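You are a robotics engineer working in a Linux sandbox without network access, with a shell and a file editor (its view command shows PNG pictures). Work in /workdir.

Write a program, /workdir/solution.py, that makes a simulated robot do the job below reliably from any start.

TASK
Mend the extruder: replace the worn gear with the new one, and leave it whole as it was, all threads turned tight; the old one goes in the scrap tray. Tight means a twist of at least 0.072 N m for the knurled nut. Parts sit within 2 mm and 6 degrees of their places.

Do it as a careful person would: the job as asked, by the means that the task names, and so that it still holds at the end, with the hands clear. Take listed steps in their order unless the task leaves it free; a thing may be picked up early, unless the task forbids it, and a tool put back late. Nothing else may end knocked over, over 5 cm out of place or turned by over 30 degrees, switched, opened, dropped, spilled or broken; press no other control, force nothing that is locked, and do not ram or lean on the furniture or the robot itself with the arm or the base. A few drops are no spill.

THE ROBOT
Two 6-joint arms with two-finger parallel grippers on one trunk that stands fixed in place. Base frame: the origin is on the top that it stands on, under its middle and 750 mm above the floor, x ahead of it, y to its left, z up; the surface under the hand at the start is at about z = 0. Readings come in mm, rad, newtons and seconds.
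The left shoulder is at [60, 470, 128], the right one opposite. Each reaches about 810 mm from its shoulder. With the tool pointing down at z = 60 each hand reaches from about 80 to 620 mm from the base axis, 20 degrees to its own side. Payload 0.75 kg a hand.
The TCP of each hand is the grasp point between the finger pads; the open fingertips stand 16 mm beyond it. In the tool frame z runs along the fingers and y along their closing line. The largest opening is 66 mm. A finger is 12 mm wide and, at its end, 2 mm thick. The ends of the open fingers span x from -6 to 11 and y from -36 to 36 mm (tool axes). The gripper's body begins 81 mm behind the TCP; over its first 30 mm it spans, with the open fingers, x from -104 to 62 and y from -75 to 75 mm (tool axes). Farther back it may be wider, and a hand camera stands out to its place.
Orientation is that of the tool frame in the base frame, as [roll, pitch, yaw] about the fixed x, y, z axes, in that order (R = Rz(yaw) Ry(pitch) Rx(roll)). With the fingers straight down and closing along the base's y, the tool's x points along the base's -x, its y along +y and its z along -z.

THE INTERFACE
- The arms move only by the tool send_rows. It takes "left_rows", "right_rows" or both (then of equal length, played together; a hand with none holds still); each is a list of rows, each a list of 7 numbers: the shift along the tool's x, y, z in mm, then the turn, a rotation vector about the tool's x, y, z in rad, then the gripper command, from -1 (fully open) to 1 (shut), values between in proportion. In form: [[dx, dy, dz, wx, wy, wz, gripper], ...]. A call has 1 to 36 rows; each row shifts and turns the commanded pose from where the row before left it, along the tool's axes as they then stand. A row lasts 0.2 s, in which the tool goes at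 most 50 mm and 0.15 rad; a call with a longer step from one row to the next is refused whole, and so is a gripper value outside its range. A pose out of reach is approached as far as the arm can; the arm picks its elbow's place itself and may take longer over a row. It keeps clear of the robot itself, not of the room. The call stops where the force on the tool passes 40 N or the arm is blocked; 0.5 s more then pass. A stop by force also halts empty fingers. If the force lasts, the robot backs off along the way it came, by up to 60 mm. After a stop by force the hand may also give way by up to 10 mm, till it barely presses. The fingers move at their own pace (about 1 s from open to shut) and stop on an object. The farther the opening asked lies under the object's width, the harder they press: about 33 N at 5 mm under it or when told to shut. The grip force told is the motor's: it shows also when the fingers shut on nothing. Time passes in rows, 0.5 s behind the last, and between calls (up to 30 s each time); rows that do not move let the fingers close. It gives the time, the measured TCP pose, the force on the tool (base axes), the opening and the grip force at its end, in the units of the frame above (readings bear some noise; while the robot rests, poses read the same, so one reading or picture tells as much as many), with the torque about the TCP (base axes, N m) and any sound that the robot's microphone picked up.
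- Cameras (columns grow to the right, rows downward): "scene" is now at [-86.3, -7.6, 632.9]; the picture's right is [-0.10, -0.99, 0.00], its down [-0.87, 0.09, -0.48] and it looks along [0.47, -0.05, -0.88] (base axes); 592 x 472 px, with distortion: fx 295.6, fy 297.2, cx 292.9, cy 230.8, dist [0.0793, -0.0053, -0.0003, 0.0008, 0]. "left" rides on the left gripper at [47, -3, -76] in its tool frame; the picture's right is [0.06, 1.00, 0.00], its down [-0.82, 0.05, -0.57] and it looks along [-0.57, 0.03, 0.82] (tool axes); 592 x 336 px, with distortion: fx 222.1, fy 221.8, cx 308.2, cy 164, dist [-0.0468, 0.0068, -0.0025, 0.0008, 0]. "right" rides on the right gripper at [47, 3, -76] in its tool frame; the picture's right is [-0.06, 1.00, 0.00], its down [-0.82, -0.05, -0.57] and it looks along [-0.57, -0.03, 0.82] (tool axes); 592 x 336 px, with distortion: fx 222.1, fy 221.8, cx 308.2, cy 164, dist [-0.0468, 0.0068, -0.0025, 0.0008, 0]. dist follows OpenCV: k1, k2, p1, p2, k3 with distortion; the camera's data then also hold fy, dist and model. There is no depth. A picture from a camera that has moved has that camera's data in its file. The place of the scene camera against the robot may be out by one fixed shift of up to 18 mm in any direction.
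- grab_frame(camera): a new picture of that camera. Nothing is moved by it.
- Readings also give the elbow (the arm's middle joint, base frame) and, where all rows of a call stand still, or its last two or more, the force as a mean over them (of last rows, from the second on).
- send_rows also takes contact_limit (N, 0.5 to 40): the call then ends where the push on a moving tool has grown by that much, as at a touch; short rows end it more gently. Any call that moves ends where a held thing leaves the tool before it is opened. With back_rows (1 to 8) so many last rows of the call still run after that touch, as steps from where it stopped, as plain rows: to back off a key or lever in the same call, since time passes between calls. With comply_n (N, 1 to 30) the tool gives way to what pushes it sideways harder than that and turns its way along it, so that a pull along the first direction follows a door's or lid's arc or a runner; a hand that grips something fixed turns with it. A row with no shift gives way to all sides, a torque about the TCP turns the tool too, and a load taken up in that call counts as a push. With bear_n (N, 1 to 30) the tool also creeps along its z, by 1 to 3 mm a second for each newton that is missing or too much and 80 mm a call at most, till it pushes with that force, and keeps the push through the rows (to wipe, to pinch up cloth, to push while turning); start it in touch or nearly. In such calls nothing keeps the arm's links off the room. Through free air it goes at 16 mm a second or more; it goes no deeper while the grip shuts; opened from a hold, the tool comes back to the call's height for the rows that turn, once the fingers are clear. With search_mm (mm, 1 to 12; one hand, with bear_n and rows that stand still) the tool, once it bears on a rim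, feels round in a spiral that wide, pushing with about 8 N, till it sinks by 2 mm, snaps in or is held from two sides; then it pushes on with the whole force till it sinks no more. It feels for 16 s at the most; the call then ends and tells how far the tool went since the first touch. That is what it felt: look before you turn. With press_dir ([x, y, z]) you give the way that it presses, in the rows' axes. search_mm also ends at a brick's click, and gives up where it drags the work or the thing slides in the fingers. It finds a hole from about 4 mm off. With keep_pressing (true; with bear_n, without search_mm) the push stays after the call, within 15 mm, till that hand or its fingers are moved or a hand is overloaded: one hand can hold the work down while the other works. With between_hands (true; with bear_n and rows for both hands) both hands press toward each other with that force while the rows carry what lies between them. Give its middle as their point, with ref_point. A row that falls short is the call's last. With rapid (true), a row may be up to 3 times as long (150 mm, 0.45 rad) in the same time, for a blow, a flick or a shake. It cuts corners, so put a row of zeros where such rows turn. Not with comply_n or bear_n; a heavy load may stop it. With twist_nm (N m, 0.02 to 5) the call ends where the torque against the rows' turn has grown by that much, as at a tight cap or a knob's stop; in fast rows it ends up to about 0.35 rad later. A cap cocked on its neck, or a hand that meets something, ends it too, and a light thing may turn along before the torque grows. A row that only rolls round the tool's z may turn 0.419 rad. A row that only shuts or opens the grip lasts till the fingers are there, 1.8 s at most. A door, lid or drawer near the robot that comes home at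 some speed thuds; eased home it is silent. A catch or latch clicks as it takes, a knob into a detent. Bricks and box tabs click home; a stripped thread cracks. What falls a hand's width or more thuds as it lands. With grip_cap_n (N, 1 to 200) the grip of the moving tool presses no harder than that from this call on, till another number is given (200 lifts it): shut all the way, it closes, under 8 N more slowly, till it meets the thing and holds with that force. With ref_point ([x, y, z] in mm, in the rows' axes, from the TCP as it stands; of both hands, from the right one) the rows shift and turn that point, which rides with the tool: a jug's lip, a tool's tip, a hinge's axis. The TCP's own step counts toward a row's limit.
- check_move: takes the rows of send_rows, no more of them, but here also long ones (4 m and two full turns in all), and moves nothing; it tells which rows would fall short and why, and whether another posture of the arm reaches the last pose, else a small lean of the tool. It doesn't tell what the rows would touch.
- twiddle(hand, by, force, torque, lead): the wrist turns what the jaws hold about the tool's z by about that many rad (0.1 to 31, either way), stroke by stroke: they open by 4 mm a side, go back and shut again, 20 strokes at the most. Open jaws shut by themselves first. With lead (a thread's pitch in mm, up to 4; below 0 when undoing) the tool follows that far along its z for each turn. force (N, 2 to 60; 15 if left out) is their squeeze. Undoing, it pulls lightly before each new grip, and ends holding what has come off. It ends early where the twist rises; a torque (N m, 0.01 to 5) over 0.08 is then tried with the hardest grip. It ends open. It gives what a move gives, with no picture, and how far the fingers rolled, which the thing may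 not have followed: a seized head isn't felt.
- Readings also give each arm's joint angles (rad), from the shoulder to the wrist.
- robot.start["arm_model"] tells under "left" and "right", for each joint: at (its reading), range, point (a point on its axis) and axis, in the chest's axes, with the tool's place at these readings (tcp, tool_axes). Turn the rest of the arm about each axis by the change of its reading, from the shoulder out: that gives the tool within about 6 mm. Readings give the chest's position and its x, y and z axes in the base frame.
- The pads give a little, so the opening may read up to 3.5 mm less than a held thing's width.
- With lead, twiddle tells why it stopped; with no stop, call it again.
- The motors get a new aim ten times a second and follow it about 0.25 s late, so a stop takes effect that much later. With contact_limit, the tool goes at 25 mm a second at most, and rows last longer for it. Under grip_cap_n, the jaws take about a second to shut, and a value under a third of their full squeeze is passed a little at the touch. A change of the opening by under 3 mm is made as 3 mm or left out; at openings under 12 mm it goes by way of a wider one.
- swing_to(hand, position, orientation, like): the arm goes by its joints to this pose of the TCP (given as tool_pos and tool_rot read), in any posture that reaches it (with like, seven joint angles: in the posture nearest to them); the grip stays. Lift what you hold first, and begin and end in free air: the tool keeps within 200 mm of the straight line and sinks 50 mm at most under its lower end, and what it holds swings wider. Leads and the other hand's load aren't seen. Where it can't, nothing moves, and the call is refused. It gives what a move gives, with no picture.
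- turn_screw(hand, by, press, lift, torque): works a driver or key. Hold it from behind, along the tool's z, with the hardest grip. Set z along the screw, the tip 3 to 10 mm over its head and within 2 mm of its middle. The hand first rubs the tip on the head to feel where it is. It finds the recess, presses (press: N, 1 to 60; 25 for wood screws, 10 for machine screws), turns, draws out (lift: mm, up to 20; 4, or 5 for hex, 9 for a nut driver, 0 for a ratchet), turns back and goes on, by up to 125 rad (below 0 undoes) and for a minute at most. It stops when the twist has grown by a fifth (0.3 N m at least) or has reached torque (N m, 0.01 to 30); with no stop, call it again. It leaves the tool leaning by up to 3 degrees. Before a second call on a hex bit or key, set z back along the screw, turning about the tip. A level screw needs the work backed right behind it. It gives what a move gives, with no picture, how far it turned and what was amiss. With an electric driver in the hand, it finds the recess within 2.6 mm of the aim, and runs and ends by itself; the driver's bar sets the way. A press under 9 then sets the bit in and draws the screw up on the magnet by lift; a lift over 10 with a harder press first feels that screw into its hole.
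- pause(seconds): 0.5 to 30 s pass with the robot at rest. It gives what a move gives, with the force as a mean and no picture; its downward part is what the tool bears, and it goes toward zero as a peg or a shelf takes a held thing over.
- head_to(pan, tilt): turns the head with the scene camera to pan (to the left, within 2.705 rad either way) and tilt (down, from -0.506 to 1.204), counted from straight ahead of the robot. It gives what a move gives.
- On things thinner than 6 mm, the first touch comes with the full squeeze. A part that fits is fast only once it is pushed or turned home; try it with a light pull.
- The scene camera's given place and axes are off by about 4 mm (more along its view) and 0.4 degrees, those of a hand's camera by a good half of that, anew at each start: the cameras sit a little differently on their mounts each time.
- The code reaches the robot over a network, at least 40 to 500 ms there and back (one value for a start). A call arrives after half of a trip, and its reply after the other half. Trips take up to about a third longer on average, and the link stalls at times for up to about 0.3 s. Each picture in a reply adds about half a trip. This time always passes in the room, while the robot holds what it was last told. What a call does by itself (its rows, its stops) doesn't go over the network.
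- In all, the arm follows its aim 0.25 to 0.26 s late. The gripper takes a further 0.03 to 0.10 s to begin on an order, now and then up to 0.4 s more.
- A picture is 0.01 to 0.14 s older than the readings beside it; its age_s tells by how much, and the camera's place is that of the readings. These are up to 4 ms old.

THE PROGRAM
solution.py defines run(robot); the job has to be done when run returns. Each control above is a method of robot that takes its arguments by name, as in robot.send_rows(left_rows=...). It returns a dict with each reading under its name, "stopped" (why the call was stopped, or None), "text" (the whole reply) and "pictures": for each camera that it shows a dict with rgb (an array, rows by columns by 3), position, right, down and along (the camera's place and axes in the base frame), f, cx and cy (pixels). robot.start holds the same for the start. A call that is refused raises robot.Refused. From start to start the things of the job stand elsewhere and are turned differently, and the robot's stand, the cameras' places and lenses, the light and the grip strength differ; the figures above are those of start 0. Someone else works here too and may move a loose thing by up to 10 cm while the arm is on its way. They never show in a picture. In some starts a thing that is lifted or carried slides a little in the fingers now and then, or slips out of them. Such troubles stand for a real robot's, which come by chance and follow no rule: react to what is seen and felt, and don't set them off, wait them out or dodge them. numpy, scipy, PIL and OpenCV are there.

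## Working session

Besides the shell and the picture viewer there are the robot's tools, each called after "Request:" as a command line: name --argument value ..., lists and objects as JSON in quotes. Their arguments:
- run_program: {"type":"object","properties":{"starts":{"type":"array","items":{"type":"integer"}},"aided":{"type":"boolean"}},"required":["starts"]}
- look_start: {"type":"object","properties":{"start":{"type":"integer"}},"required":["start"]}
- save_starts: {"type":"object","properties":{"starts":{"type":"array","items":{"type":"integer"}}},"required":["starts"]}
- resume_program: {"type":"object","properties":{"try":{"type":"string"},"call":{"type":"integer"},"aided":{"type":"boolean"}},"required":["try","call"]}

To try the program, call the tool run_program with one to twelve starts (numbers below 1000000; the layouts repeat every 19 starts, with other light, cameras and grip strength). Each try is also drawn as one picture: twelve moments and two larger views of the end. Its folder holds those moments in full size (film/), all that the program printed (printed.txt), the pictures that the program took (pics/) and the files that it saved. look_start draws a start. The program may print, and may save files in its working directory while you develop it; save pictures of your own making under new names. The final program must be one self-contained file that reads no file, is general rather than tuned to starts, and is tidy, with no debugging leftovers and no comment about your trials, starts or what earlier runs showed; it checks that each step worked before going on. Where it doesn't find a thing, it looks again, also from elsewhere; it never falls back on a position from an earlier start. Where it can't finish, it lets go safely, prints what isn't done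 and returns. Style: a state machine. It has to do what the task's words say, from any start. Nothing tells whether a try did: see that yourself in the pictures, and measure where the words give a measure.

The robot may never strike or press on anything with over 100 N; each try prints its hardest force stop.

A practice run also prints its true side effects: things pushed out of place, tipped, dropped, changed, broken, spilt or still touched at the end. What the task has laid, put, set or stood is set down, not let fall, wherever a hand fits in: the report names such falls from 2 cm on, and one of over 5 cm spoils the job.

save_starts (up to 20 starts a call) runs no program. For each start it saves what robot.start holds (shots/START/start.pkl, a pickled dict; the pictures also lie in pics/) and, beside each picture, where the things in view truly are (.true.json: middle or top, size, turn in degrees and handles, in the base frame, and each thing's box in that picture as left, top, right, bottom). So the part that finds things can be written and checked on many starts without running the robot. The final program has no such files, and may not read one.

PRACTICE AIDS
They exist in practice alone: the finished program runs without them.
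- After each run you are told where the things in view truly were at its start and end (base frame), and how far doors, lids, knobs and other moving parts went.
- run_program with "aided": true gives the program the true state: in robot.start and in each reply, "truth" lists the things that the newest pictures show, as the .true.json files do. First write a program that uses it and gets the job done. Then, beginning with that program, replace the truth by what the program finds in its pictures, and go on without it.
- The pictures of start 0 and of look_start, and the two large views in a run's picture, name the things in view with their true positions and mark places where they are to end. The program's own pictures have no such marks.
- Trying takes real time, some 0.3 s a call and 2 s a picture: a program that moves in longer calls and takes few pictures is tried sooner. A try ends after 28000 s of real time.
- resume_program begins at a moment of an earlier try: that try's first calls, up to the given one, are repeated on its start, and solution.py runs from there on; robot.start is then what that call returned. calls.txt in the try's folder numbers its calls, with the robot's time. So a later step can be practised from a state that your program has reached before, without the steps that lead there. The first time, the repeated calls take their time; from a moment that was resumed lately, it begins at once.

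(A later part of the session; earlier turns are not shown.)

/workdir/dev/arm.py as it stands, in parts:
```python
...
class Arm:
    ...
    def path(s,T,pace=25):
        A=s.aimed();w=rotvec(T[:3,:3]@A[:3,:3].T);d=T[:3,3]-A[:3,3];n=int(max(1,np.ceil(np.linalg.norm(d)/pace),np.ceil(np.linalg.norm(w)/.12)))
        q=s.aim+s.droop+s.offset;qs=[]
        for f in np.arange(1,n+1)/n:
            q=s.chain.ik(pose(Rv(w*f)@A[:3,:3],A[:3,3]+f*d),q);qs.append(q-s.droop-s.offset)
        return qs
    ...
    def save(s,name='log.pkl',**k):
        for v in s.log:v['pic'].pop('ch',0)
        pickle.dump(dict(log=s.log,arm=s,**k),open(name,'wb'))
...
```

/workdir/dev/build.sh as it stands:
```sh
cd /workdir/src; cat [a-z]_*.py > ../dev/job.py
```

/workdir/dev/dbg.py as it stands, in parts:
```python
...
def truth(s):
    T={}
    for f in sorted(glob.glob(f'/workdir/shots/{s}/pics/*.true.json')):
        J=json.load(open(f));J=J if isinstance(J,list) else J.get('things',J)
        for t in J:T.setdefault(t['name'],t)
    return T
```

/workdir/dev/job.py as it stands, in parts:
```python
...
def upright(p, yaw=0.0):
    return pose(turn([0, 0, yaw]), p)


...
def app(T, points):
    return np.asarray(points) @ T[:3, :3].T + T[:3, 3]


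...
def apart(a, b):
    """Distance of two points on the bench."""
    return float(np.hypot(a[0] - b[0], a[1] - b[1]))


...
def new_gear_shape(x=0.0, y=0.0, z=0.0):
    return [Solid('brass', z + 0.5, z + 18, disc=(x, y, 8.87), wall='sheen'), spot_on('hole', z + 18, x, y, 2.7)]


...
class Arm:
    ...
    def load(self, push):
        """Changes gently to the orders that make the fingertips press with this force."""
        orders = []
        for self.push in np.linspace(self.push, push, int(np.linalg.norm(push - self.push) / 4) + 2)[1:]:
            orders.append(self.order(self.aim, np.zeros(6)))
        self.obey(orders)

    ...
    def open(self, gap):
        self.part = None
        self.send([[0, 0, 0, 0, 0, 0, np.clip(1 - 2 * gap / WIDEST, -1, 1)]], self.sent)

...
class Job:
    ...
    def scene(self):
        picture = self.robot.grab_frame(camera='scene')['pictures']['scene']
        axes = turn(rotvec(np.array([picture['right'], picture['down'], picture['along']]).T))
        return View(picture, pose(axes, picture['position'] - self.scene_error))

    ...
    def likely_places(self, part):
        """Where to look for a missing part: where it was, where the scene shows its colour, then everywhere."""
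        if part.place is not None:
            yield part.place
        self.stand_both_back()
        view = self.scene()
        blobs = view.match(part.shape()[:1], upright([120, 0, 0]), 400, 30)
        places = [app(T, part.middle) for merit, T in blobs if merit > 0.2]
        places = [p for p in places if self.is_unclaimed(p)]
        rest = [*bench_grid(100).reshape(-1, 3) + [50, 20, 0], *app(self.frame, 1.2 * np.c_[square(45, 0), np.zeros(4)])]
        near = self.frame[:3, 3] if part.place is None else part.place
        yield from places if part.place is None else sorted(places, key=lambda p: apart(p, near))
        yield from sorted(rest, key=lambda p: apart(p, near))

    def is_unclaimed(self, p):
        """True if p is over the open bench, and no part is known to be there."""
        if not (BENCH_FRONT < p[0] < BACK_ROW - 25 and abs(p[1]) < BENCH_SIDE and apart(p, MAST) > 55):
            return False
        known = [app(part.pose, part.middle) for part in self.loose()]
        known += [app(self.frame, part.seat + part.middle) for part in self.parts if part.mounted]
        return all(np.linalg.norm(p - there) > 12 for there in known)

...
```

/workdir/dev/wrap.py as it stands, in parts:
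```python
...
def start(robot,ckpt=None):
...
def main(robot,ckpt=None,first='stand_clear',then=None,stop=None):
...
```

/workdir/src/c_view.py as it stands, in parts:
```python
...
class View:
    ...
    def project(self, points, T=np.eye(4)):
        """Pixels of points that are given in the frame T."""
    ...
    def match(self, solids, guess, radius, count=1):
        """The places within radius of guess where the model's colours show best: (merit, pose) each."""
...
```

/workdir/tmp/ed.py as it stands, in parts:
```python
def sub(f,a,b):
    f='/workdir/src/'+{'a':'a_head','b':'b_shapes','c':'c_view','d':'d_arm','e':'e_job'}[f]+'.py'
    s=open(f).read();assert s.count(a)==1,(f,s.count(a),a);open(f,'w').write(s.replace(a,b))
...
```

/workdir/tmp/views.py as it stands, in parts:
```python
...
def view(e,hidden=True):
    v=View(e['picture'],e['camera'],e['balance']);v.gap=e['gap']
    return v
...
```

```bash
cd /workdir; sed -n 451,900p src/e_job.py
```

```text
    def press(self, part, most):
        """Presses on the part with the fingertips astride the shaft, until it snaps in or the force is reached."""
        arm, yaw = self.right, self.best_yaw(self.new)

        def astride(up):
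            return self.at_seat(part, yaw, up + 2 * part.middle[2] + 16 - part.grip) @ shift(x=-3.6)

        arm.open(10)
        self.inspect(lambda: astride(25))
        arm.settle(astride(max(13, part.lift + 8)), 0.6)
        arm.glide(-6, 3)
        arm.glide(-12 - part.lift)
        arm.aim = arm.q
        for force in range(10, 60, 3):
            if 'snap' in arm.sounds or arm.force[2] > most:
                break
            arm.load(np.array([0, 0, -force]))
        arm.back_off(10)

    def swivel(self, angle):
        """Turns the extruder on the bench by the cover in the fingers."""
        arm = self.right
        arm.relax()
        before = yaw_of(arm.tool())
        arm.roll(-angle, 0.06)
        self.set_frame(self.frame @ upright([0, 0, 0], wrap(yaw_of(arm.tool()) - before)))
        arm.relax()

    def swivel_room(self, yaw, angle):
        """The room that the hand has on the cover, at this heading in the extruder's frame, in a turn by angle."""
        arm, T = self.right, self.at_seat(self.cover, yaw)
        stops = 300 * (WRIST_RANGE - abs(arm.unwound(T) + angle - arm.bearing(T[:3, 3])))
        return min(stops, *(arm.room(self.at_seat(self.cover, yaw + a)) for a in np.linspace(0, angle, 5)))

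    # ---- holding down

    @staticmethod
    def at_post(frame, stud, heading, back=-1.5, up=0.0, lean=POST_LEAN):
        """The left tool's pose with the fingertips round a post, or so far back and up from there."""
        return leaning(app(frame, [*stud, POST_GRIP + up]) - turn([0, 0, heading]) @ [back, 0, 0], heading, lean)

    def way_to_post(self, frame, stud, heading):
        """The poses through which the left hand comes: over the bench, for a look, in front of the post, at it."""
        return [hand([170, 50, 170], heading), self.at_post(frame, stud, heading, 70, 65, np.radians(35)),
                self.at_post(frame, stud, heading, 45, 15), self.at_post(frame, stud, heading)]

    def plan_hold(self, turns):
        """The best of these turns of the extruder, with the post and the headings of the left and the right hand."""
        plans = []
        for angle in turns:
            frame = self.frame @ upright([0, 0, 0], angle)
            for stud in STUDS:
                inward = np.arctan2(-stud[1], -stud[0])
                yaws = inward + np.radians([12, 0, -12])
                rooms = [min(self.right.room(self.at_seat(self.worn, yaw + angle)), 25) - k for k, yaw in enumerate(yaws)]
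                for aslant in np.radians([-36, -30, -24, -18, -12, 12, 18, 24, 30, 36]):
                    heading = self.left.bearing(app(frame, [*stud, 0])) + aslant
                    skew = abs(wrap(heading - yaw_of(frame) - inward))
                    if skew < 0.4:
                        room = min(25, *(self.left.room(T) for T in self.way_to_post(frame, stud, heading)[1:]))
                        merit = room + max(rooms) - 10 * abs(angle) - 5 * bool(angle) - 4 * abs(aslant) - 80 * skew ** 2
                        plans.append((merit, angle, stud, heading, yaws[int(np.argmax(rooms))]))
        if not plans:
            raise Trouble('the left hand cannot get at a post')
        return max(plans, key=lambda plan: plan[0])[1:]

    def hold_down(self, stud, heading):
        arm = self.left
        arm.open(20)
        entry, lookout, _, _ = self.way_to_post(self.frame, stud, heading)
        arm.travel(entry)
        self.holding = stud, heading
        arm.go(lookout)
        frame, share = arm.look().find(self.extruder_shape(), [self.frame], 30, FREE)
        if share < GOOD_FIT:
            raise Trouble('the left hand does not see the extruder')
        _, _, front, there = self.way_to_post(frame, stud, heading)
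        arm.settle(front, 3, 20)
        arm.settle(self.at_post(frame, stud, heading, 14), 1.2)
        arm.settle(there, 1, 5)
        if arm.glide(-20, 2):
            raise Trouble('the left hand finds no hold')
        arm.shut(8)
        self.keep_down()

    def keep_down(self):
        self.left.bear(turn([0, 0, self.holding[1]]) @ [2, 0, -22])

    def release_post(self):
        self.left.back_off(20)
        self.left.go(hand([170, 50, 170], self.holding[1]))
        self.holding = None

    def pull_off(self, yaw):
        """Pulls the worn gear off its shaft: steadily, and if the pads slip first, with ever sharper tugs."""
        arm, gear = self.right, self.worn
        self.grasp(gear, yaw)
        arm.sounds = ''
        for _ in range(10):
            if not arm.glide(1, 1, 30) or 'pop' in arm.sounds or arm.force[2] > -LIGHT:
                break
        is_free = 'pop' in arm.sounds or arm.force[2] > -LIGHT
        arm.relax()
        if is_free and self.draw_off(gear):
            return
        for length in (60, 110, 145):
            self.keep_down()
            self.grasp(gear, yaw, 6)
            try:
                arm.tug(length, 55)
            except Slipped:
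                if 'pop' in arm.sounds:
                    raise
            else:
                gear.mounted = False
                return
        raise Trouble('the worn gear does not come off')

    # ---- nuts

    def stroke(self, nut, sense, force, longest=22, **options):
        """Turns the nut by one stroke of the wrist (sense 1 is clockwise), and keeps hold.

        With the hardest grip the hand also bears down, so that the extruder does not turn along.
        Returns the angle, or None if the twist among the options ended the stroke.
        """
        arm = self.right
        low, span = arm.sweep(self.at_seat(nut, 0)[:3, 3], longest)
        start = low + span * (sense > 0)

        def grip(up=0.0):
            return self.at_seat(nut, start - yaw_of(self.frame), nut.lift + up)

        arm.open(STROKE_GAP)
        if apart(arm.aimed()[:3, 3], grip()[:3, 3]) < 5 and arm.aimed()[2, 3] < grip(6)[2, 3]:
            arm.rise(grip(3)[2, 3])
            arm.roll(arm.unwound(arm.aimed()) - start)
            self.inspect(lambda: grip(3))
        else:
            self.inspect(lambda: grip(28))
            arm.settle(grip(14), 1.2)
        arm.settle(grip(), 0.7, 5)
        arm.shut(nut.width, force)
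        if force == HARD:
            arm.load(np.array([0, 0, -7]))
        is_stopped = arm.roll(sense * span, **options)
        if arm.push.any():
            arm.load(np.zeros(3))
        if is_stopped:
            return None
        nut.lift = float(np.clip(nut.lift - sense * span * THREAD_PITCH / (2 * np.pi), 0, THREAD_LENGTH))
        return span

    def holds_twist(self, nut):
        """Turns the seated nut on with the hardest grip. True if it has stood the twist twice."""
        for twist in TIGHT_TWISTS:
            if all(self.stroke(nut, 1, HARD, 6, pace=0.06, twist_nm=twist) is None for _ in range(2)):
                return True
        return False

    # ---- states

    def stand_clear(self):
        for arm in self.arms:
            T = arm.aimed()
            arm.go(hand([min(T[0, 3] - 50, 230), T[1, 3], max(T[2, 3], 200)], yaw_of(T)))
            self.stand_back(arm)

    def locate(self):
        self.set_frame(self.find_large('extruder', self.extruder_shape(), 70, 500, 3500))

    def measure(self):
        guess = self.frame
        self.stand_back(self.left)
        self.set_frame(self.survey(self.right, self.extruder_shape(), guess, 80))
        self.table, self.first_yaw = self.frame[2, 3], yaw_of(self.frame)
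        self.scene_error += (guess - self.frame)[:3, 3] * [1, 1, 0]

    def measure_tray(self):
        guess = self.find_large('scrap tray', SCRAP_SHAPE, 15, 5000, 14000)
        self.stand_back(self.right)
        self.scrap = self.survey(self.left, SCRAP_SHAPE, guess, 20)

    def search(self):
        part = self.missing()[0]
        if part.place is not None and apart(part.place, self.frame[:3, 3]) < 50:
            self.stand_back(self.left)
            self.right.open(WIDEST)
            lift = self.lift_seen(part)
            if lift is not None:
                return part.mount(lift)
        for p in self.likely_places(part):
            arm = self.arm_for(p)
            self.stand_back(arm.other)
            arm.open(WIDEST)
            arm.travel(arm.lookout(p))
            T = self.recognise(arm.look(), part, p, 70)
            if T is not None:
                p = app(T, part.middle)
                view = self.look_closely(arm, p, yaw_of(arm.aimed()) + ALL_ROUND[3:-2])
                part.pose = self.recognise(view, part, p, 4)
                if part.pose is not None:
                    return
        raise Trouble(f'the {part.name} is nowhere to be seen')

    def rescue(self):
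        """Stands a part that lies awkwardly on a free place, or brings it nearer to standing."""
        part = self.awkward()[0]
        arm, gap = self.arm_for(part.pose[:3, 3]), part.width + 14
        self.stand_both_back()
        place = self.free_place(part, part.pose[:3, 3], [arm])
        arm.open(gap)
        self.spot(arm, part)
        things = [(self.extruder_shape(), self.frame)] + [(it.shape(), it.pose) for it in self.loose() if it is not part]

        def merit(T):
            clearance = min(distance_to(shape, app(inv(where) @ T, hand_outline(gap))) for shape, where in things)
            hold = inv(T) @ part.pose
            return 8 * min(clearance, 3) + min(arm.room(T), 15) - 20 * abs(lean_short(hold)) + 20 * -T[2, 2]

        target = max(part.grips(), key=merit)
        arm.travel(target @ shift(z=-45))
        arm.settle(shift(z=4) @ target @ shift(z=-15), 1.5)
        arm.settle(shift(z=4) @ target, 0.8, 4)
        if not arm.glide(-4):
            arm.relax()
        self.take(arm, part, part.pose)
        arm.go(arm.aimed() @ shift(z=-30), pace=5)
        self.put_down(arm, place)

    def put_away(self):
        for arm in self.arms:
            if arm.part:
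                self.stand_both_back()
                self.put_down(arm, self.free_place(arm.part, np.array([150, 150 * arm.sign]), [arm]))

    def take_off_nut(self):
        arm, nut = self.right, next(nut for nut in self.nuts if nut.mounted)
        self.stand_both_back()
        place = self.free_place(nut, self.frame[:3, 3], [arm])
        turns, force = nut.lift / THREAD_PITCH, HARD
        while turns < 2 * THREAD_LENGTH / THREAD_PITCH:
            turns += self.stroke(nut, -1, force) / (2 * np.pi)
            force = SOFT
            if turns > THREAD_LENGTH / THREAD_PITCH + 0.5:
                self.take(arm, nut, arm.tool() @ inv(hand([0, 0, nut.grip], 0)))
                if self.draw_off(nut):
                    return self.put_down(arm, place)
        raise Trouble('a nut does not come off')

    def take_off_cover(self):
        self.stand_both_back()
        place = self.free_place(self.cover, self.frame[:3, 3], [self.right])
        angle = self.plan_hold(np.radians(np.arange(-90, 91, 7.5)))[0]
        self.grasp(self.cover, max(self.cover.yaws, key=lambda yaw: self.swivel_room(yaw, angle)))
        if angle:
            self.swivel(angle)
        if not self.draw_off(self.cover):
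            raise Trouble('the cover does not come off')
        self.put_down(self.right, place)

    def take_off_gear(self):
        arm, gear = self.right, self.worn
        self.stand_back(self.left)
        self.inspect(lambda: self.at_seat(gear, self.best_yaw(gear), 55))
        self.stand_back(arm)
        place = self.free_place(gear, np.array([190, 0]), self.arms)
        _, stud, heading, yaw = self.plan_hold([0.0])
        self.hold_down(stud, heading)
        self.pull_off(yaw)
        self.release_post()
        self.stand_back(self.left)
        self.put_down(arm, place)

    def scrap_gear(self):
        self.fetch(self.left, self.worn)
        self.sight_tray()
        self.put_down(self.left, app(self.scrap, [0, 0, TRAY_FLOOR]))

    def fit_gear(self):
        arm, gear = self.right, self.new
        self.fetch(arm, gear)
        arm.sounds = ''
        self.slide_on(gear, self.best_yaw(gear) + yaw_of(hand([0, 0, 0], 0) @ arm.hold))
        arm.back_off(gear.width + 10)

    def press_gear(self):
        gear = self.new
        self.press(gear, 37)
        if 'snap' not in self.right.sounds:
            raise Trouble('the new gear does not click home')
        gear.lift, gear.tight = 0.0, True

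    def fit_cover(self):
        arm, cover = self.right, self.cover
        angle = wrap(self.first_yaw - yaw_of(self.frame))
        self.fetch(arm, cover, lambda yaw: self.swivel_room(yaw, angle))
        self.slide_on(cover, 0.0)
        if abs(angle) > 0.1:
            self.swivel(angle)
        arm.back_off(cover.width + 10)

    def press_cover(self):
        self.right.sounds = ''
        self.press(self.cover, 14)
        self.cover.lift = 0.0
        self.take_stock()

    def fit_nut(self):
        arm, nut = self.right, next(nut for nut in self.nuts if not nut.mounted)
        self.fetch(arm, nut)
        low, span = arm.sweep(self.at_seat(nut, 0)[:3, 3])
        self.slide_on(nut, low + span - yaw_of(self.frame) + yaw_of(hand([0, 0, 0], 0) @ arm.hold))
        nut.lift = THREAD_LENGTH
        arm.roll(span, grip_cap_n=SOFT)
        arm.relax()
        arm.open(STROKE_GAP)

    def screw_down(self):
        nut = next(nut for nut in self.nuts if nut.mounted and not nut.tight)
        turns = 0
        while turns < 2 * THREAD_LENGTH / THREAD_PITCH:
            angle = self.stroke(nut, 1, SOFT if nut.lift > 1.5 else FIRM, twist_nm=SEATED_TWIST)
            turns += (angle or np.pi) / (2 * np.pi)
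            if angle is None and self.holds_twist(nut):
                nut.lift, nut.tight = 0.0, True
                return self.right.back_off(STROKE_GAP)
        raise Trouble('a nut does not get tight')

    def take_stock(self):
        """Makes sure that the topmost parts are on the extruder, and sees how high they sit."""
        self.right.open(WIDEST)
        for part in self.topmost():
            lift = self.lift_seen(part)
            if lift is None:
                part.lose(app(self.frame, part.seat))
            elif lift > 2 or not part.tight:
                part.mount(lift)
                part.tight = False

    def check(self):
        self.take_stock()
        self.stand_back(self.right)
        self.sight_tray()
        self.left.open(WIDEST)
        self.spot(self.left, self.worn)
        self.stand_back(self.left)
        self.checked = all(nut.tight for nut in self.nuts) and self.is_scrapped()

    def free_hands(self):
        """Lets go of all that is fast, and lifts both hands clear."""
        for arm in self.arms:
            part = arm.part
            if arm.has_lost_part():
                arm.part, part.dropped = None, True
                part.lose(arm.tool()[:3, 3])
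            if arm is self.left and self.holding:
                self.release_post()
            elif arm.part and not part.mounted:
                arm.relax()
                arm.rise(CRUISE)
            elif arm.tool()[2, 3] < CRUISE:
                arm.back_off(max(arm.gap + 8, STROKE_GAP) if arm.command == 1 else arm.gap)

    def recover(self):
        self.free_hands()
        if self.right.surveyed:
            self.stand_back(self.left)
            try:
                self.inspect(lambda: self.right.facing(app(self.frame, [0, 0, CRUISE + 25])))
            except Trouble:
                self.locate()
            self.put_away()
            self.stand_back(self.left)
            self.take_stock()
        else:
            self.frame = None

    def give_up(self):
        for action in (self.free_hands, self.put_away):
            with suppress(*self.mishaps):
                action()
        for arm in self.arms:
            with suppress(*self.mishaps):
                if arm.part:
                    arm.glide(-250, 3)
                    arm.back_off(arm.gap + 12)
                self.stand_back(arm)
        goals = {'the worn gear is not in the scrap tray': self.scrap is not None and self.is_scrapped(),
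                 'the new gear is not home': self.new.tight,
                 'the cover is not back on': self.new.mounted and self.cover.mounted,
                 'the nuts are not both tight': all(nut.tight for nut in self.nuts),
                 'the last check is not passed': self.checked}
        print('Not done:', '; '.join(goal for goal, is_met in goals.items() if not is_met))

    # ---- the state machine

    def next_state(self):
        """The first step that is still to be done, or None."""
        nuts_on = [nut for nut in self.nuts if nut.mounted]
        steps = ((self.locate, lambda: self.frame is None),
                 (self.measure, lambda: not self.right.surveyed),
                 (self.measure_tray, lambda: self.scrap is None),
                 (self.search, self.missing),
                 (self.rescue, self.awkward),
                 (self.take_off_nut, lambda: self.worn.mounted and nuts_on),
                 (self.take_off_cover, lambda: self.worn.mounted and self.cover.mounted),
                 (self.take_off_gear, lambda: self.worn.mounted),
                 (self.scrap_gear, lambda: not self.is_scrapped()),
                 (self.fit_gear, lambda: not self.new.mounted),
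                 (self.press_gear, lambda: not self.new.tight),
                 (self.fit_cover, lambda: not self.cover.mounted),
                 (self.press_cover, lambda: self.cover.lift and not nuts_on),
                 (self.screw_down, lambda: any(not nut.tight for nut in nuts_on)),
                 (self.fit_nut, lambda: len(nuts_on) < len(self.nuts)),
                 (self.check, lambda: not self.checked))
        return next((state for state, is_due in steps if is_due()), None)

    def step(self, state):
        """Runs a state. Returns the next one, or None when the job has ended."""
        self.visits[state.__name__] += 1
        if self.visits[state.__name__] > MOST_VISITS:
            return self.give_up()
        try:
            state()
        except self.mishaps as trouble:
            print(f'Trouble in {state.__name__}: {trouble}')
            return self.recover
        return self.next_state()


def run(robot):
    job = Job(robot)
    state = job.stand_clear
    while state:
        state = job.step(state)
```

```bash
cd /workdir; cat dev/wrap.py; cat tmp/sc2.py; cat tmp/s.py; cat tmp/ed.py; cat tmp/t.py; cat tmp/m.py
```

```text
"""Dev harness: logs what job.py does, checkpoints its state before each state, and can resume."""
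import sys,pickle,os,time,traceback,builtins;sys.path.insert(0,'/workdir/dev')
import job
from job import *
np.set_printoptions(precision=2,suppress=True,linewidth=220)
class Counting:
    def __init__(s,robot,n=0):s._r=robot;s.n=n;s.t=robot.start['time'];s.start=robot.start;s.Refused=robot.Refused;s.truth=None;s.last=None
    def __getattr__(s,k):
        f=getattr(s._r,k)
        def g(**kw):
            s.n+=1;r=f(**kw);s.t=r.get('time',s.t)
            if r.get('truth'):s.truth=r['truth']
            if 'time' in r:s.last=r
            CALLS.append((s.n,k,kw,{a:b for a,b in r.items() if a!='pictures'}))
            if r.get('stopped'):say('STOPPED',r['stopped'])
            if r.get('heard'):say('HEARD',r['heard'])
            return r
        return g
R=None;LOG=[];CALLS=[];OUT=open('say.txt','w',buffering=1)
def say(*a):builtins.print(f'[{R.n} {R.t:.0f}s]',*a,file=OUT)
def hook(cls,name,after):
    f=getattr(cls,name)
    def g(s,*a,**k):
        n=R.n;r=f(s,*a,**k);after(s,a,k,r,R.n-n);return r
    g.__name__=name;setattr(cls,name,g)
def deg(T):return np.degrees(rotvec(T[:3,:3]))
def install():
    def onfit(v,a,k,r,n):
        if not hasattr(v,'id'):v.id=len(LOG);LOG.append(dict(picture=v.picture,camera=v.camera,balance=v.balance,hidden=v.hidden,n=R.n,fits=[],truth=R.truth,q=getattr(v,'q',None),gap=getattr(v,'gap',None)))
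        LOG[v.id]['fits'].append((a[0],a[1],a[2],r[0],r[1]))
    hook(View,'fit',onfit)
    def onfind(v,a,k,r,n):
        if a[2] in (8,12):return
        if len(a[0])<5:say(' like',np.round(v.likeness(a[0],r[0]),2))
        c=[0,0,max(s.z1 for s in a[0])-10];say(' find v%s'%getattr(v,'id','-'),round(r[1],2),'at',r[0][:3,3],round(np.degrees(yaw_of(r[0])),1),'moved',app(r[0],c)-app(a[1][0],c))
    hook(View,'find',onfind)
    hook(Arm,'settle',lambda s,a,k,r,n:say(' settle',n,app(s.tool(),[0,0,14])-app(a[0],[0,0,14]),np.degrees(rotvec(s.tool()[:3,:3]@a[0][:3,:3].T))))
    hook(Arm,'glide',lambda s,a,k,r,n:say(' glide',round(a[0],1),r,'lag',(s.tool()-s.aimed())[:3,3],'z',round(s.tool()[2,3],1),'Fz',[c[3][s.side+'_contact_force'][2] for c in CALLS[len(CALLS)-n:]]))
    if not os.environ.get('QUIET'):hook(Arm,'roll',lambda s,a,k,r,n:say(' roll',round(a[0],2),'lag',(s.tool()-s.aimed())[:3,3],'J6',round(1000*(s.sent-s.q)[5],1),'M',s.moment,'F',s.force,'gap',s.gap,R.last[s.side+'_finger_force']))
    hook(Arm,'bear',lambda s,a,k,r,n:say(' bear',a[0],n,'moved',(s.tool()-s.aimed())[:3,3],'F',s.force))
    hook(Arm,'load',lambda s,a,k,r,n:say('  load',a[0],'at',s.tool()[:3,3],'F',s.force))
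    hook(Job,'plan_hold',lambda s,a,k,r,n:say(' plan',np.degrees(r[0]),r[1],np.degrees(r[2:])))
    job.print=say
    hook(Job,'lift_seen',lambda s,a,k,r,n:say(' lift',a[0].name,r,[(round(f[4],2),(inv(s.frame)@f[3])[:3,3]-a[0].seat) for f in [max((f for f in LOG[-1]['fits'] if f[2] is SEAT_SPREAD),key=lambda f:f[4])]]))
    hook(Job,'recognise',lambda s,a,k,r,n:say(' recognise v%s'%getattr(a[0],'id','-'),a[1].name,a[2],None if r is None else (app(r,a[1].middle),r[:3,2],np.round(a[0].likeness(a[1].shape(),r),2))))
    hook(Job,'glance',lambda s,a,k,r,n:say(' glance v%d'%(len(LOG)-1),r is not None,round(max(f[4] for f in LOG[-1]['fits'] if len(f[0])>8),2),s.frame[:3,3],round(np.degrees(yaw_of(s.frame)),1)))
    hook(Arm,'shut',lambda s,a,k,r,n:say(' shut',s.gap))
    hook(Arm,'fit_offsets',lambda s,a,k,r,n:say(' offsets',np.degrees(s.offset),'eye',s.eye[:3,3],'T',r[:3,3],round(np.degrees(yaw_of(r)),1)))
    hook(Job,'measure_hold',lambda s,a,k,r,n:say(' hold v%d'%a[1].id,round(max(f[4] for f in LOG[a[1].id]['fits']),2),a[0].hold[:3,3],deg(hand([0,0,0],0)@a[0].hold)))
    hook(Job,'free_place',lambda s,a,k,r,n:say(' place',r))
def dump(j,name):
    r=j.robot;m=j.mishaps;j.mishaps=j.robot=j.right.robot=j.left.robot=None;pickle.dump(j,open(name,'wb'));j.robot=j.right.robot=j.left.robot=r;j.mishaps=m
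def tr(*names):
    return [(t['name'],t['centre'],t['yaw'],t['tilt']) for t in R.truth or [] if t['name'] in (names or('extruder','knurled nut','extruder cover','worn gear','new gear'))]
def start(robot,ckpt=None):
    global R
    R=Counting(robot,int(ckpt.split('ck_')[1].split('_')[0]) if ckpt else 0);install()
    if not ckpt:return Job(R)
    j=pickle.load(open('/workdir/runs/'+ckpt,'rb'));j.robot=j.right.robot=j.left.robot=R;j.right.push=j.right.push+np.zeros(3);j.left.push=j.left.push+np.zeros(3)
    fresh=Job(R);j.mishaps=fresh.mishaps;j.arms=j.right,j.left;j.right.other,j.left.other=j.left,j.right
    for p,f in zip(j.parts,fresh.parts):p.grip=f.grip
    for a,b in [(j,fresh),(j.right,fresh.right),(j.left,fresh.left),*zip(j.parts,fresh.parts)]:
        for k,v in vars(b).items():
            if not hasattr(a,k):setattr(a,k,v)
    return j
STATES=[]
def main(robot,ckpt=None,first='stand_clear',then=None,stop=None):
    j=start(robot,ckpt)
    try:
        state=getattr(j,first) if first else None
        while state:
            dump(j,f'ck_{R.n}_{state.__name__}.pkl');say('STATE',state.__name__,tr())
            if state.__name__==stop:break
            state=j.step(state) if hasattr(j,'step') else state()
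        dump(j,f'ck_{R.n}_end.pkl')
        if then:then(j)
    except Exception:
        say(traceback.format_exc());dump(j,f'ck_{R.n}_crash.pkl')
    finally:
        pickle.dump(LOG,open('log.pkl','wb'));pickle.dump(CALLS,open('calls.pkl','wb'))
"""offline: find_large + new gear blob rank on saved starts"""
import os;os.environ['OMP_NUM_THREADS']='1'
import sys;sys.path.insert(0,'/workdir/dev')
from dbg import *
class R:
    class Refused(Exception):pass
    def grab_frame(s,camera):return s.start
for d in sorted(glob.glob('/workdir/shots/*'),key=lambda d:int(d.split('/')[-1]))[:int(sys.argv[1])]:
    s=int(d.split('/')[-1]);r=R();r.start=pickle.load(open(d+'/start.pkl','rb'));j=Job(r);j.stand_both_back=lambda:0;T=truth(s)
    try:
        j.locate();e=j.frame[:2,3]-T['extruder']['centre'][:2];tr=j.find_large('tray',SCRAP_SHAPE,15,5000,14000)
        j.scene_error=np.r_[e,0]
        P=[p for p,_ in zip(j.likely_places(j.new),range(3))]
        print(s,e,round(np.degrees(wrap(yaw_of(j.frame)-np.radians(T['extruder']['yaw'])))),[round(apart(p,T['new gear']['centre'])) for p in P])
    except Exception as x:print(s,repr(x))
import sys,glob,re
for d in sorted(glob.glob(f'/workdir/runs/{sys.argv[1]}_*'),key=lambda d:int(d.split('start')[1])):
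    L=open(d+'/say.txt').read().split('\n')
    st=[l for l in L if ' STATE ' in l]
    ev=[re.sub(r'\(right hand\)|; the commanded.*|stopped in','',l)[:110] for l in L if ('STOPPED' in l and 'torque grew' not in l) or ('HEARD' in l and 'pop' not in l and 'snap' not in l) or 'Trouble in' in l or 'Not done' in l or re.match(r'\w[\w.]*(Error|Trouble|Slipped|Refused)',l)]
    print(d.split('/')[-1],st[-1].split('[(')[0],'|',' ; '.join(ev))
def sub(f,a,b):
    f='/workdir/src/'+{'a':'a_head','b':'b_shapes','c':'c_view','d':'d_arm','e':'e_job'}[f]+'.py'
    s=open(f).read();assert s.count(a)==1,(f,s.count(a),a);open(f,'w').write(s.replace(a,b))
def between(f,a,b,new):
    f='/workdir/src/'+{'a':'a_head','b':'b_shapes','c':'c_view','d':'d_arm','e':'e_job'}[f]+'.py'
    s=open(f).read();assert s.count(a)==1,(f,s.count(a),a);i=s.index(a);j=s.index(b,i) if b else len(s);open(f,'w').write(s[:i]+new+s[j:])
import sys,re
L=open(f'/workdir/runs/{sys.argv[1]}/say.txt').read().split('\n')
a=int(sys.argv[2]);b=int(sys.argv[3]) if len(sys.argv)>3 else 1e9
for l in L:
    m=re.match(r'\[(\d+) ',l)
    if m and a<=int(m[1])<=b and 'Traceback' not in l:print(re.sub(r' +',' ',l)[:170])
"""tmp/m.py RUN:i[:k] ... -> zoomed views with fit k (default: each fit group) """
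import sys;sys.path.insert(0,'/workdir/dev')
from dbg import *
ims=[];cache={}
for a in sys.argv[1:]:
    run,i,*k=a.split(':')
    L=cache.setdefault(run,None) or pickle.load(open(f'/workdir/runs/{run}/log.pkl','rb'));cache[run]=L
    e=L[int(i)];v=View(e['picture'],e['camera'],e['balance']);v.hidden=e['hidden']*(1 if not k or k[0]!='h' else 0)
    fits=e['fits']
    if k and k[0]=='h':fits=[f for f in fits if len(f[0])==len(fits[0][0])]
    elif len(fits[-1][0])!=len(fits[0][0]):fits=[f for f in fits if len(f[0])==len(fits[-1][0])]
    f=max(fits,key=lambda f:f[4])
    size=int(k[1]) if len(k)>1 else 140
    ims.append(draw(v,f[0],f[3],size,420/size,f'{run[4:]} {i} {f[4]:.2f}')[:420,:420])
sheet(ims,min(3,len(ims)))
```

```bash
cd /workdir; cat dev/dbg.py; cat > tmp/sc3.py <<'E'
import os;os.environ['OMP_NUM_THREADS']='1'
import sys;sys.path.insert(0,'/workdir/dev')
from dbg import *
class R:
    class Refused(Exception):pass
    def grab_frame(s,camera):return s.start
ims=[]
for s in map(int,sys.argv[1:]):
    d=f'/workdir/shots/{s}';r=R();r.start=pickle.load(open(d+'/start.pkl','rb'));j=Job(r);j.stand_both_back=lambda:0;T=truth(s)
    v=j.scene();c=np.array(T['new gear']['centre'])
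    B=v.match(new_gear_shape()[:1],upright([120,0,0]),400,30)
    print(s,c,[(round(m,2),round(apart(t[:3,3],c))) for m,t in B[:8]])
    px=v.project(c[None])[0].astype(int)
    a=v.picture['rgb'][px[1]-30:px[1]+30,px[0]-30:px[0]+30];b=np.uint8(255*v.like['brass'][px[1]-30:px[1]+30,px[0]-30:px[0]+30])
    ims.append(cv2.resize(np.vstack([a,np.dstack([b]*3)]),None,fx=4,fy=4,interpolation=cv2.INTER_NEAREST))
from PIL import Image
Image.fromarray(np.hstack(ims)).save('/workdir/tmp/a.png')
E
python tmp/sc3.py 6 8 16 0 1
```

```text
import sys,pickle,json,glob;sys.path.insert(0,'/workdir/dev')
from job import *
np.set_printoptions(precision=2,suppress=True,linewidth=200)
def zoom(pic,x,y,w,h,k,gam=0.7):
    im=cv2.cvtColor(pic['rgb'],cv2.COLOR_RGB2BGR)
    im=cv2.warpAffine(im,np.array([[k,0,-x*k],[0,k,-y*k]],float),(int(w*k),int(h*k)),flags=cv2.INTER_CUBIC)
    return (255*(im/255.)**gam).astype(np.uint8)
def sheet(ims,n,path='/workdir/tmp/a.png'):
    ims=list(ims)
    while len(ims)%n:ims.append(ims[0]*0)
    cv2.imwrite(path,np.vstack([np.hstack(ims[i:i+n]) for i in range(0,len(ims),n)]))
def tag(im,t):
    cv2.putText(im,str(t),(4,14),0,.5,(0,255,255),1,cv2.LINE_AA);return im
def draw(v,solids,T,size=150,k=3,label=''):
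    c=v.project([0,0,max(s.z1 for s in solids)*.7],T);o=np.int32(c-size/2);im=zoom(v.picture,*o,size,size,k)
    P,uv,nv,ti,w=v.borders(solids,T)
    if len(P):
        q,s=v.edges_near(uv,nv,ti,2)
        for u,z,ww in zip(uv,q,s):
            cv2.circle(im,tuple(np.int32((u-o)*k*16)),16,(255,255,0) if ww>0 and np.linalg.norm(u-z)<.8 else (255,0,255),-1,cv2.LINE_AA,4)
    return tag(im,label)
def campose(pic): return pose(Rotation.from_matrix(np.array([pic['right'],pic['down'],pic['along']]).T).as_matrix(),pic['position'])
def truth(s):
    T={}
    for f in sorted(glob.glob(f'/workdir/shots/{s}/pics/*.true.json')):
        J=json.load(open(f));J=J if isinstance(J,list) else J.get('things',J)
        for t in J:T.setdefault(t['name'],t)
    return T
6 [234.  55.  13.] [(0.56, 164), (0.56, 234), (0.54, 190), (0.53, 185), (0.51, 169), (0.5, 209), (0.45, 303), (0.34, 366)]
8 [228. 132.  13.] [(0.55, 201), (0.52, 183), (0.52, 236), (0.49, 207), (0.45, 517), (0.41, 253), (0.39, 219), (0.38, 476)]
16 [227.  46.  13.] [(0.57, 191), (0.54, 169), (0.54, 240), (0.49, 228), (0.48, 320), (0.47, 177), (0.46, 194), (0.42, 212)]
0 [226.  12.  13.] [(0.58, 237), (0.53, 184), (0.53, 163), (0.49, 171), (0.46, 189), (0.41, 456), (0.41, 176), (0.4, 199)]
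1 [211.  49.  13.] [(0.56, 186), (0.54, 166), (0.54, 314), (0.53, 235), (0.51, 187), (0.47, 172), (0.42, 220), (0.41, 175)]
```

View /workdir/tmp/a.png

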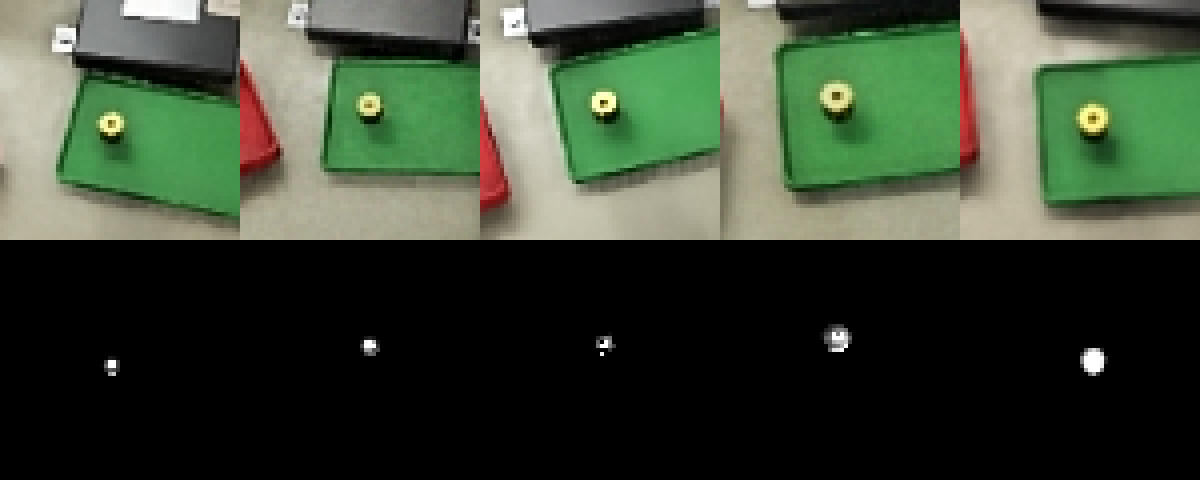

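```bash
cd /workdir/tmp; python - <<'E'
from ed import *
sub('e',"""        blobs = view.match(part.shape()[:1], upright([120, 0, 0]), 400, 30)
        places = [app(T, part.middle) for merit, T in blobs if merit > 0.2]
        places = [p for p in places if self.is_unclaimed(p)]
""","""        blobs = view.match(part.shape()[:1], upright([120, 0, 0]), 400, 150)
        places = [app(T, part.middle) for merit, T in blobs if merit > 0.05]
        places = [p for p in places if self.is_unclaimed(p)][:8]
""")
E
cd ..; sh dev/build.sh; python tmp/sc2.py 60
```

```text
0 [13.06 -1.61] 0 [12, 7, 264]
1 [-1.03 -7.42] 0 [7, 7, 286]
2 [ -1.87 -11.84] 0 [6, 10, 297]
3 [-7.09 -2.46] -1 [9, 381, 373]
4 [ 4.18 11.31] 1 [3, 311, 359]
5 [ -0.82 -12.42] 0 [9, 8, 275]
6 [-9.6   4.01] 0 [11, 251, 195]
7 [19.09  3.76] 0 [6, 192, 292]
8 [ 10.3  -10.22] 0 [13, 11, 285]
9 [12.48  2.88] 1 [7, 8, 227]
10 [19.73 -6.38] 1 [10, 8, 314]
11 [ 2.29 -4.34] -1 [8, 9, 199]
12 [20.83  5.61] 1 [10, 10, 286]
13 [17.21 -3.19] 0 [9, 301, 212]
14 [13.99 -3.29] -1 [8, 16, 210]
15 [-3.79  4.3 ] -1 [5, 194, 202]
16 [12.69 -8.41] -1 [13, 7, 298]
17 [  9.68 -14.07] 0 [7, 267, 240]
18 [ 6.32 -9.6 ] 0 [3, 14, 13]
```

```bash
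cd /workdir; cat > solution.py <<'E'
import sys,os;sys.path.insert(0,'/workdir/dev')
import wrap as W
def run(robot): W.main(robot)
E
cp -r src tmp/src_v3
```

```text
(no output)
```

Request:
run_program --starts '[16,17,9]' --aided true

```text
start 16: the program ran to its end; ended at 1244 s after 810 calls; force stops 0; side effects: none; picture: runs/039_start16/film.png
truly, at the start (base frame, mm): extruder middle [190.0, -201.0, 46.0], turned -139.0 degrees; extruder cover middle [190.0, -201.0, 77.0], turned -139.0 degrees; new gear middle [227.0, 46.0, 13.0], turned -86.0 degrees; knurled nut middle [191.0, -179.0, 89.0], turned -139.0 degrees; knurled nut middle [188.0, -223.0, 89.0], turned -139.0 degrees; scrap top [207.0, 175.0, 4.0], turned -79.0 degrees; cell charger test button middle [330.0, 440.0, 25.0], slid to -0.0 (shut 0.0, open 3.0); cell charger middle [400.0, 440.0, 17.0], turned -90.0 degrees; bench power supply volts dial middle [399.0, 272.0, 75.0], turned to 0.0 degrees (shut 0.0, open 180.0); leaflet middle [376.0, -215.0, 169.0], turned -90.0 degrees; reflow hot plate start button middle [252.0, 575.0, 28.0], slid to -0.0 (shut 0.0, open 3.0); bench power supply power switch middle [403.0, 290.0, 28.0], turned to -7.0 degrees (shut -7.0, open 7.0); rough bracket middle [220.0, 520.0, 21.0], turned -90.0 degrees; pasted board middle [225.0, 400.0, 6.0], turned -86.0 degrees; test fan middle [319.0, 240.0, 42.0], turned to 0.0 degrees (shut 0.0, open 360.0); bench power supply output button middle [405.0, 198.0, 85.0], slid to -0.0 (shut 0.0, open 3.0)
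truly, at the end (base frame, mm): extruder middle [187.0, -203.0, 46.0], turned -141.0 degrees; extruder cover middle [187.0, -203.0, 77.0], turned -141.0 degrees; knurled nut middle [189.0, -181.0, 89.0], turned -22.0 degrees; knurled nut middle [185.0, -225.0, 89.0], turned 157.0 degrees; worn gear middle [207.0, 175.0, 13.0], turned -144.0 degrees; scrap top [207.0, 175.0, 4.0], turned -79.0 degrees; battery cell middle [220.0, 325.0, 9.0], turned 0.0 degrees; battery cell middle [210.0, 290.0, 9.0], turned 0.0 degrees; pasted board middle [225.0, 400.0, 6.0], turned -86.0 degrees; soldering iron middle [325.0, -440.0, 39.0], turned -90.0 degrees; leaflet middle [376.0, -215.0, 169.0], turned -90.0 degrees; test fan middle [319.0, 240.0, 42.0], turned to 0.0 degrees (shut 0.0, open 360.0); soldering iron cord middle [306.0, -378.0, 6.0]; iron rest middle [300.0, -440.0, 24.0], turned -90.0 degrees; bench power supply volts dial middle [399.0, 272.0, 75.0], turned to 0.0 degrees (shut 0.0, open 180.0); scrap tray middle [207.0, 175.0, 10.0], turned -79.0 degrees
truly, parts that move: cell charger test button slides from 0 (shut) to 3 (open) mm: -0 at the start, -0 to -0 on the way, -0 at the end; bench power supply volts dial turns from 0 (shut) to 180 (open) degrees: 0 at the start, 0 to 0 on the way, 0 at the end; reflow hot plate start button slides from 0 (shut) to 3 (open) mm: -0 at the start, -0 to -0 on the way, -0 at the end; bench power supply power switch turns from -7 (shut) to 7 (open) degrees: -7 at the start, -7 to -7 on the way, -7 at the end; test fan turns from 0 (shut) to 360 (open) degrees: 0 at the start, 0 to 0 on the way, 0 at the end; bench power supply output button slides from 0 (shut) to 3 (open) mm: -0 at the start, -0 to -0 on the way, -0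 at the end; insert press knob slides from 0 (shut) to 75 (open) mm: -0 at the start, -0 to -0 on the way, -0 at the end

start 17: the program ran to its end; ended at 835 s after 576 calls; force stops 0; side effects: ex gear worn is still touched; picture: runs/039_start17/film.png
truly, at the start (base frame, mm): extruder middle [129.0, -244.0, 46.0], turned -142.0 degrees; extruder cover middle [129.0, -244.0, 77.0], turned -142.0 degrees; new gear middle [210.0, -11.0, 13.0], turned -88.0 degrees; knurled nut middle [132.0, -222.0, 89.0], turned -142.0 degrees; knurled nut middle [126.0, -266.0, 89.0], turned -142.0 degrees; scrap top [226.0, 137.0, 4.0], turned -107.0 degrees; leaflet middle [376.0, -265.0, 169.0], turned -90.0 degrees; cell charger test button middle [330.0, 390.0, 25.0], slid to -0.0 (shut 0.0, open 3.0); cell charger middle [400.0, 390.0, 17.0], turned -90.0 degrees; soldering iron middle [325.0, -490.0, 39.0], turned -90.0 degrees; soldering iron cord middle [306.0, -428.0, 6.0]; reflow hot plate start button middle [252.0, 525.0, 28.0], slid to -0.0 (shut 0.0, open 3.0); iron rest middle [300.0, -490.0, 24.0], turned -90.0 degrees; rough bracket middle [220.0, 470.0, 21.0], turned -90.0 degrees; bench power supply volts dial middle [399.0, 222.0, 75.0], turned to 0.0 degrees (shut 0.0, open 180.0); bench power supply power switch middle [403.0, 240.0, 28.0], turned to -7.0 degrees (shut -7.0, open 7.0)
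truly, at the end (base frame, mm): extruder middle [128.0, -244.0, 46.0], turned -141.0 degrees; extruder cover middle [212.0, -93.0, 9.0], turned 0.0 degrees; new gear middle [210.0, -10.0, 13.0], turned -88.0 degrees; knurled nut middle [102.0, -118.0, 7.0], turned 112.0 degrees; knurled nut middle [36.0, -158.0, 7.0], turned 172.0 degrees; worn gear middle [445.0, 150.0, 172.0], turned 171.0 degrees; scrap top [229.0, 149.0, 4.0], turned -111.0 degrees; bench power supply output button middle [405.0, 148.0, 85.0], slid to -0.0 (shut 0.0, open 3.0); bench power supply volts dial middle [399.0, 222.0, 75.0], turned to 0.0 degrees (shut 0.0, open 180.0); insert press knob middle [416.0, -20.0, 230.0], slid to -0.0 (shut 0.0, open 75.0); bench power supply power switch middle [403.0, 240.0, 28.0], turned to -7.0 degrees (shut -7.0, open 7.0); test fan middle [319.0, 190.0, 42.0], turned to 0.0 degrees (shut 0.0, open 360.0); leaflet middle [376.0, -265.0, 169.0], turned -90.0 degrees; soldering iron middle [325.0, -490.0, 39.0], turned -90.0 degrees; soldering iron cord middle [306.0, -428.0, 6.0]; heat insert press power switch middle [540.0, -60.0, 81.0], turned to -7.0 degrees (shut -7.0, open 7.0)
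truly, parts that move: cell charger test button slides from 0 (shut) to 3 (open) mm: -0 at the start, -0 to -0 on the way, -0 at the end; reflow hot plate start button slides from 0 (shut) to 3 (open) mm: -0 at the start, -0 to -0 on the way, -0 at the end; bench power supply volts dial turns from 0 (shut) to 180 (open) degrees: 0 at the start, 0 to 0 on the way, 0 at the end; bench power supply power switch turns from -7 (shut) to 7 (open) degrees: -7 at the start, -7 to -7 on the way, -7 at the end; test fan turns from 0 (shut) to 360 (open) degrees: 0 at the start, 0 to 0 on the way, 0 at the end; bench power supply output button slides from 0 (shut) to 3 (open) mm: -0 at the start, -0 to -0 on the way, -0 at the end; insert press knob slides from 0 (shut) to 75 (open) mm: -0 at the start, -0 to -0 on the way, -0 at the end; heat insert press power switch turns from -7 (shut) to 7 (open) degrees: -7 at the start, -7 to -7 on the way, -7 at the end

start 9: the program ran to its end; ended at 1751 s after 982 calls; force stops 0; side effects: none; picture: runs/039_start9/film.png
truly, at the start (base frame, mm): extruder middle [83.0, -139.0, 46.0], turned -95.0 degrees; extruder cover middle [83.0, -139.0, 77.0], turned -95.0 degrees; new gear middle [202.0, 48.0, 13.0], turned -92.0 degrees; knurled nut middle [69.0, -123.0, 89.0], turned -95.0 degrees; knurled nut middle [97.0, -156.0, 89.0], turned -95.0 degrees; scrap top [221.0, 174.0, 4.0], turned -69.0 degrees; cell charger test button middle [330.0, 440.0, 25.0], slid to -0.0 (shut 0.0, open 3.0); cell charger middle [400.0, 440.0, 17.0], turned -90.0 degrees; leaflet middle [376.0, -215.0, 169.0], turned -90.0 degrees; bench power supply volts dial middle [399.0, 272.0, 75.0], turned to 0.0 degrees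 (shut 0.0, open 180.0); reflow hot plate start button middle [252.0, 575.0, 28.0], slid to -0.0 (shut 0.0, open 3.0); bench power supply power switch middle [403.0, 290.0, 28.0], turned to -7.0 degrees (shut -7.0, open 7.0); rough bracket middle [220.0, 520.0, 21.0], turned -90.0 degrees; pasted board middle [225.0, 400.0, 6.0], turned -86.0 degrees; test fan middle [319.0, 240.0, 42.0], turned to 0.0 degrees (shut 0.0, open 360.0); bench power supply output button middle [405.0, 198.0, 85.0], slid to -0.0 (shut 0.0, open 3.0)
truly, at the end (base frame, mm): extruder middle [85.0, -140.0, 46.0], turned -104.0 degrees; extruder cover middle [84.0, -140.0, 77.0], turned -103.0 degrees; new gear middle [85.0, -140.0, 63.0], turned -31.0 degrees; knurled nut middle [73.0, -121.0, 89.0], turned 125.0 degrees; knurled nut middle [96.0, -159.0, 89.0], turned -57.0 degrees; worn gear middle [222.0, 175.0, 13.0], turned 30.0 degrees; scrap top [222.0, 173.0, 4.0], turned -69.0 degrees; battery cell middle [220.0, 325.0, 9.0], turned 0.0 degrees; battery cell middle [210.0, 290.0, 9.0], turned 0.0 degrees; soldering iron middle [325.0, -440.0, 39.0], turned -90.0 degrees; pasted board middle [225.0, 400.0, 6.0], turned -86.0 degrees; leaflet middle [376.0, -215.0, 169.0], turned -90.0 degrees; soldering iron cord middle [306.0, -378.0, 6.0]; test fan middle [319.0, 240.0, 42.0], turned to 0.0 degrees (shut 0.0, open 360.0); iron rest middle [300.0, -440.0, 24.0], turned -90.0 degrees; cell charger test button middle [330.0, 440.0, 25.0], slid to -0.0 (shut 0.0, open 3.0)
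truly, parts that move: cell charger test button slides from 0 (shut) to 3 (open) mm: -0 at the start, -0 to -0 on the way, -0 at the end; bench power supply volts dial turns from 0 (shut) to 180 (open) degrees: 0 at the start, 0 to 0 on the way, 0 at the end; reflow hot plate start button slides from 0 (shut) to 3 (open) mm: -0 at the start, -0 to -0 on the way, -0 at the end; bench power supply power switch turns from -7 (shut) to 7 (open) degrees: -7 at the start, -7 to -7 on the way, -7 at the end; test fan turns from 0 (shut) to 360 (open) degrees: 0 at the start, 0 to 0 on the way, 0 at the end; bench power supply output button slides from 0 (shut) to 3 (open) mm: -0 at the start, -0 to -0 on the way, -0 at the end; insert press knob slides from 0 (shut) to 75 (open) mm: -0 at the start, -0 to -0 on the way, -0 at the end
```

```bash
cd /workdir; python tmp/s.py 039; for s in 16 17 9; do echo; grep STATE runs/039_start$s/say.txt | cut -d'[' -f2 | tr -d '\n'; done
```

```text
039_start9 [966 1714s] STATE check  | 
039_start16 [794 1220s] STATE check  | 
039_start17 [566 826s] STATE recover  | [389 576s] STOPPED  row 4 (left hand): the held thing left the tool ; [390 577s] Trouble in scrap_gear: the worn gear has slipped out ; [409 610s] Trouble in rescue: the worn gear is not where it was ; [432 647s] Trouble in rescue: a pose is out of reach ; [447 667s] Trouble in rescue: a pose is out of reach ; [462 688s] Trouble in rescue: a pose is out of reach ; [477 708s] Trouble in rescue: a pose is out of reach ; [492 729s] Trouble in rescue: a pose is out of reach ; [527 778s] Trouble in rescue: row 4 steps farther than a row can; nothing moved ; [540 792s] Trouble in recover: row 6 steps farther than a row can; nothing moved ; [553 811s] Trouble in recover: row 9 steps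 farther than a row can; nothing moved ; [566 826s] Trouble in recover: row 1 steps farther than a row can; nothing moved ; [576 835s] Not done: the worn gear is not in the scrap tray; the new gear is not home; the cover is not back o

0 0s] STATE stand_clear 4 8s] STATE locate 5 8s] STATE measure 29 43s] STATE measure_tray 55 81s] STATE search 64 96s] STATE take_off_nut 151 242s] STATE take_off_nut 246 396s] STATE take_off_cover 282 449s] STATE take_off_gear 373 579s] STATE scrap_gear 403 628s] STATE fit_gear 448 695s] STATE press_gear 469 720s] STATE fit_cover 513 781s] STATE fit_nut 566 851s] STATE screw_down 667 1020s] STATE fit_nut 701 1068s] STATE screw_down 794 1220s] STATE check 
0 0s] STATE stand_clear 4 8s] STATE locate 5 8s] STATE measure 29 40s] STATE measure_tray 55 78s] STATE search 64 92s] STATE take_off_nut 156 234s] STATE take_off_nut 255 387s] STATE take_off_cover 289 433s] STATE take_off_gear 374 552s] STATE scrap_gear 390 577s] STATE recover 395 585s] STATE search 403 599s] STATE rescue 409 610s] STATE recover 418 623s] STATE search 426 636s] STATE rescue 432 647s] STATE recover 441 659s] STATE rescue 447 667s] STATE recover 456 680s] STATE rescue 462 688s] STATE recover 471 700s] STATE rescue 477 708s] STATE recover 486 721s] STATE rescue 492 729s] STATE recover 501 742s] STATE rescue 527 778s] STATE recover 540 792s] STATE recover 553 811s] STATE recover 566 826s] STATE recover 
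0 0s] STATE stand_clear 4 9s] STATE locate 5 9s] STATE measure 29 52s] STATE measure_tray 55 97s] STATE search 64 114s] STATE take_off_nut 161 305s] STATE take_off_nut 361 639s] STATE take_off_cover 398 708s] STATE take_off_gear 482 854s] STATE scrap_gear 515 917s] STATE fit_gear 565 999s] STATE press_gear 588 1033s] STATE fit_cover 639 1121s] STATE fit_nut 674 1189s] STATE screw_down 764 1363s] STATE fit_nut 797 1422s] STATE screw_down 966 1714s] STATE check 
```

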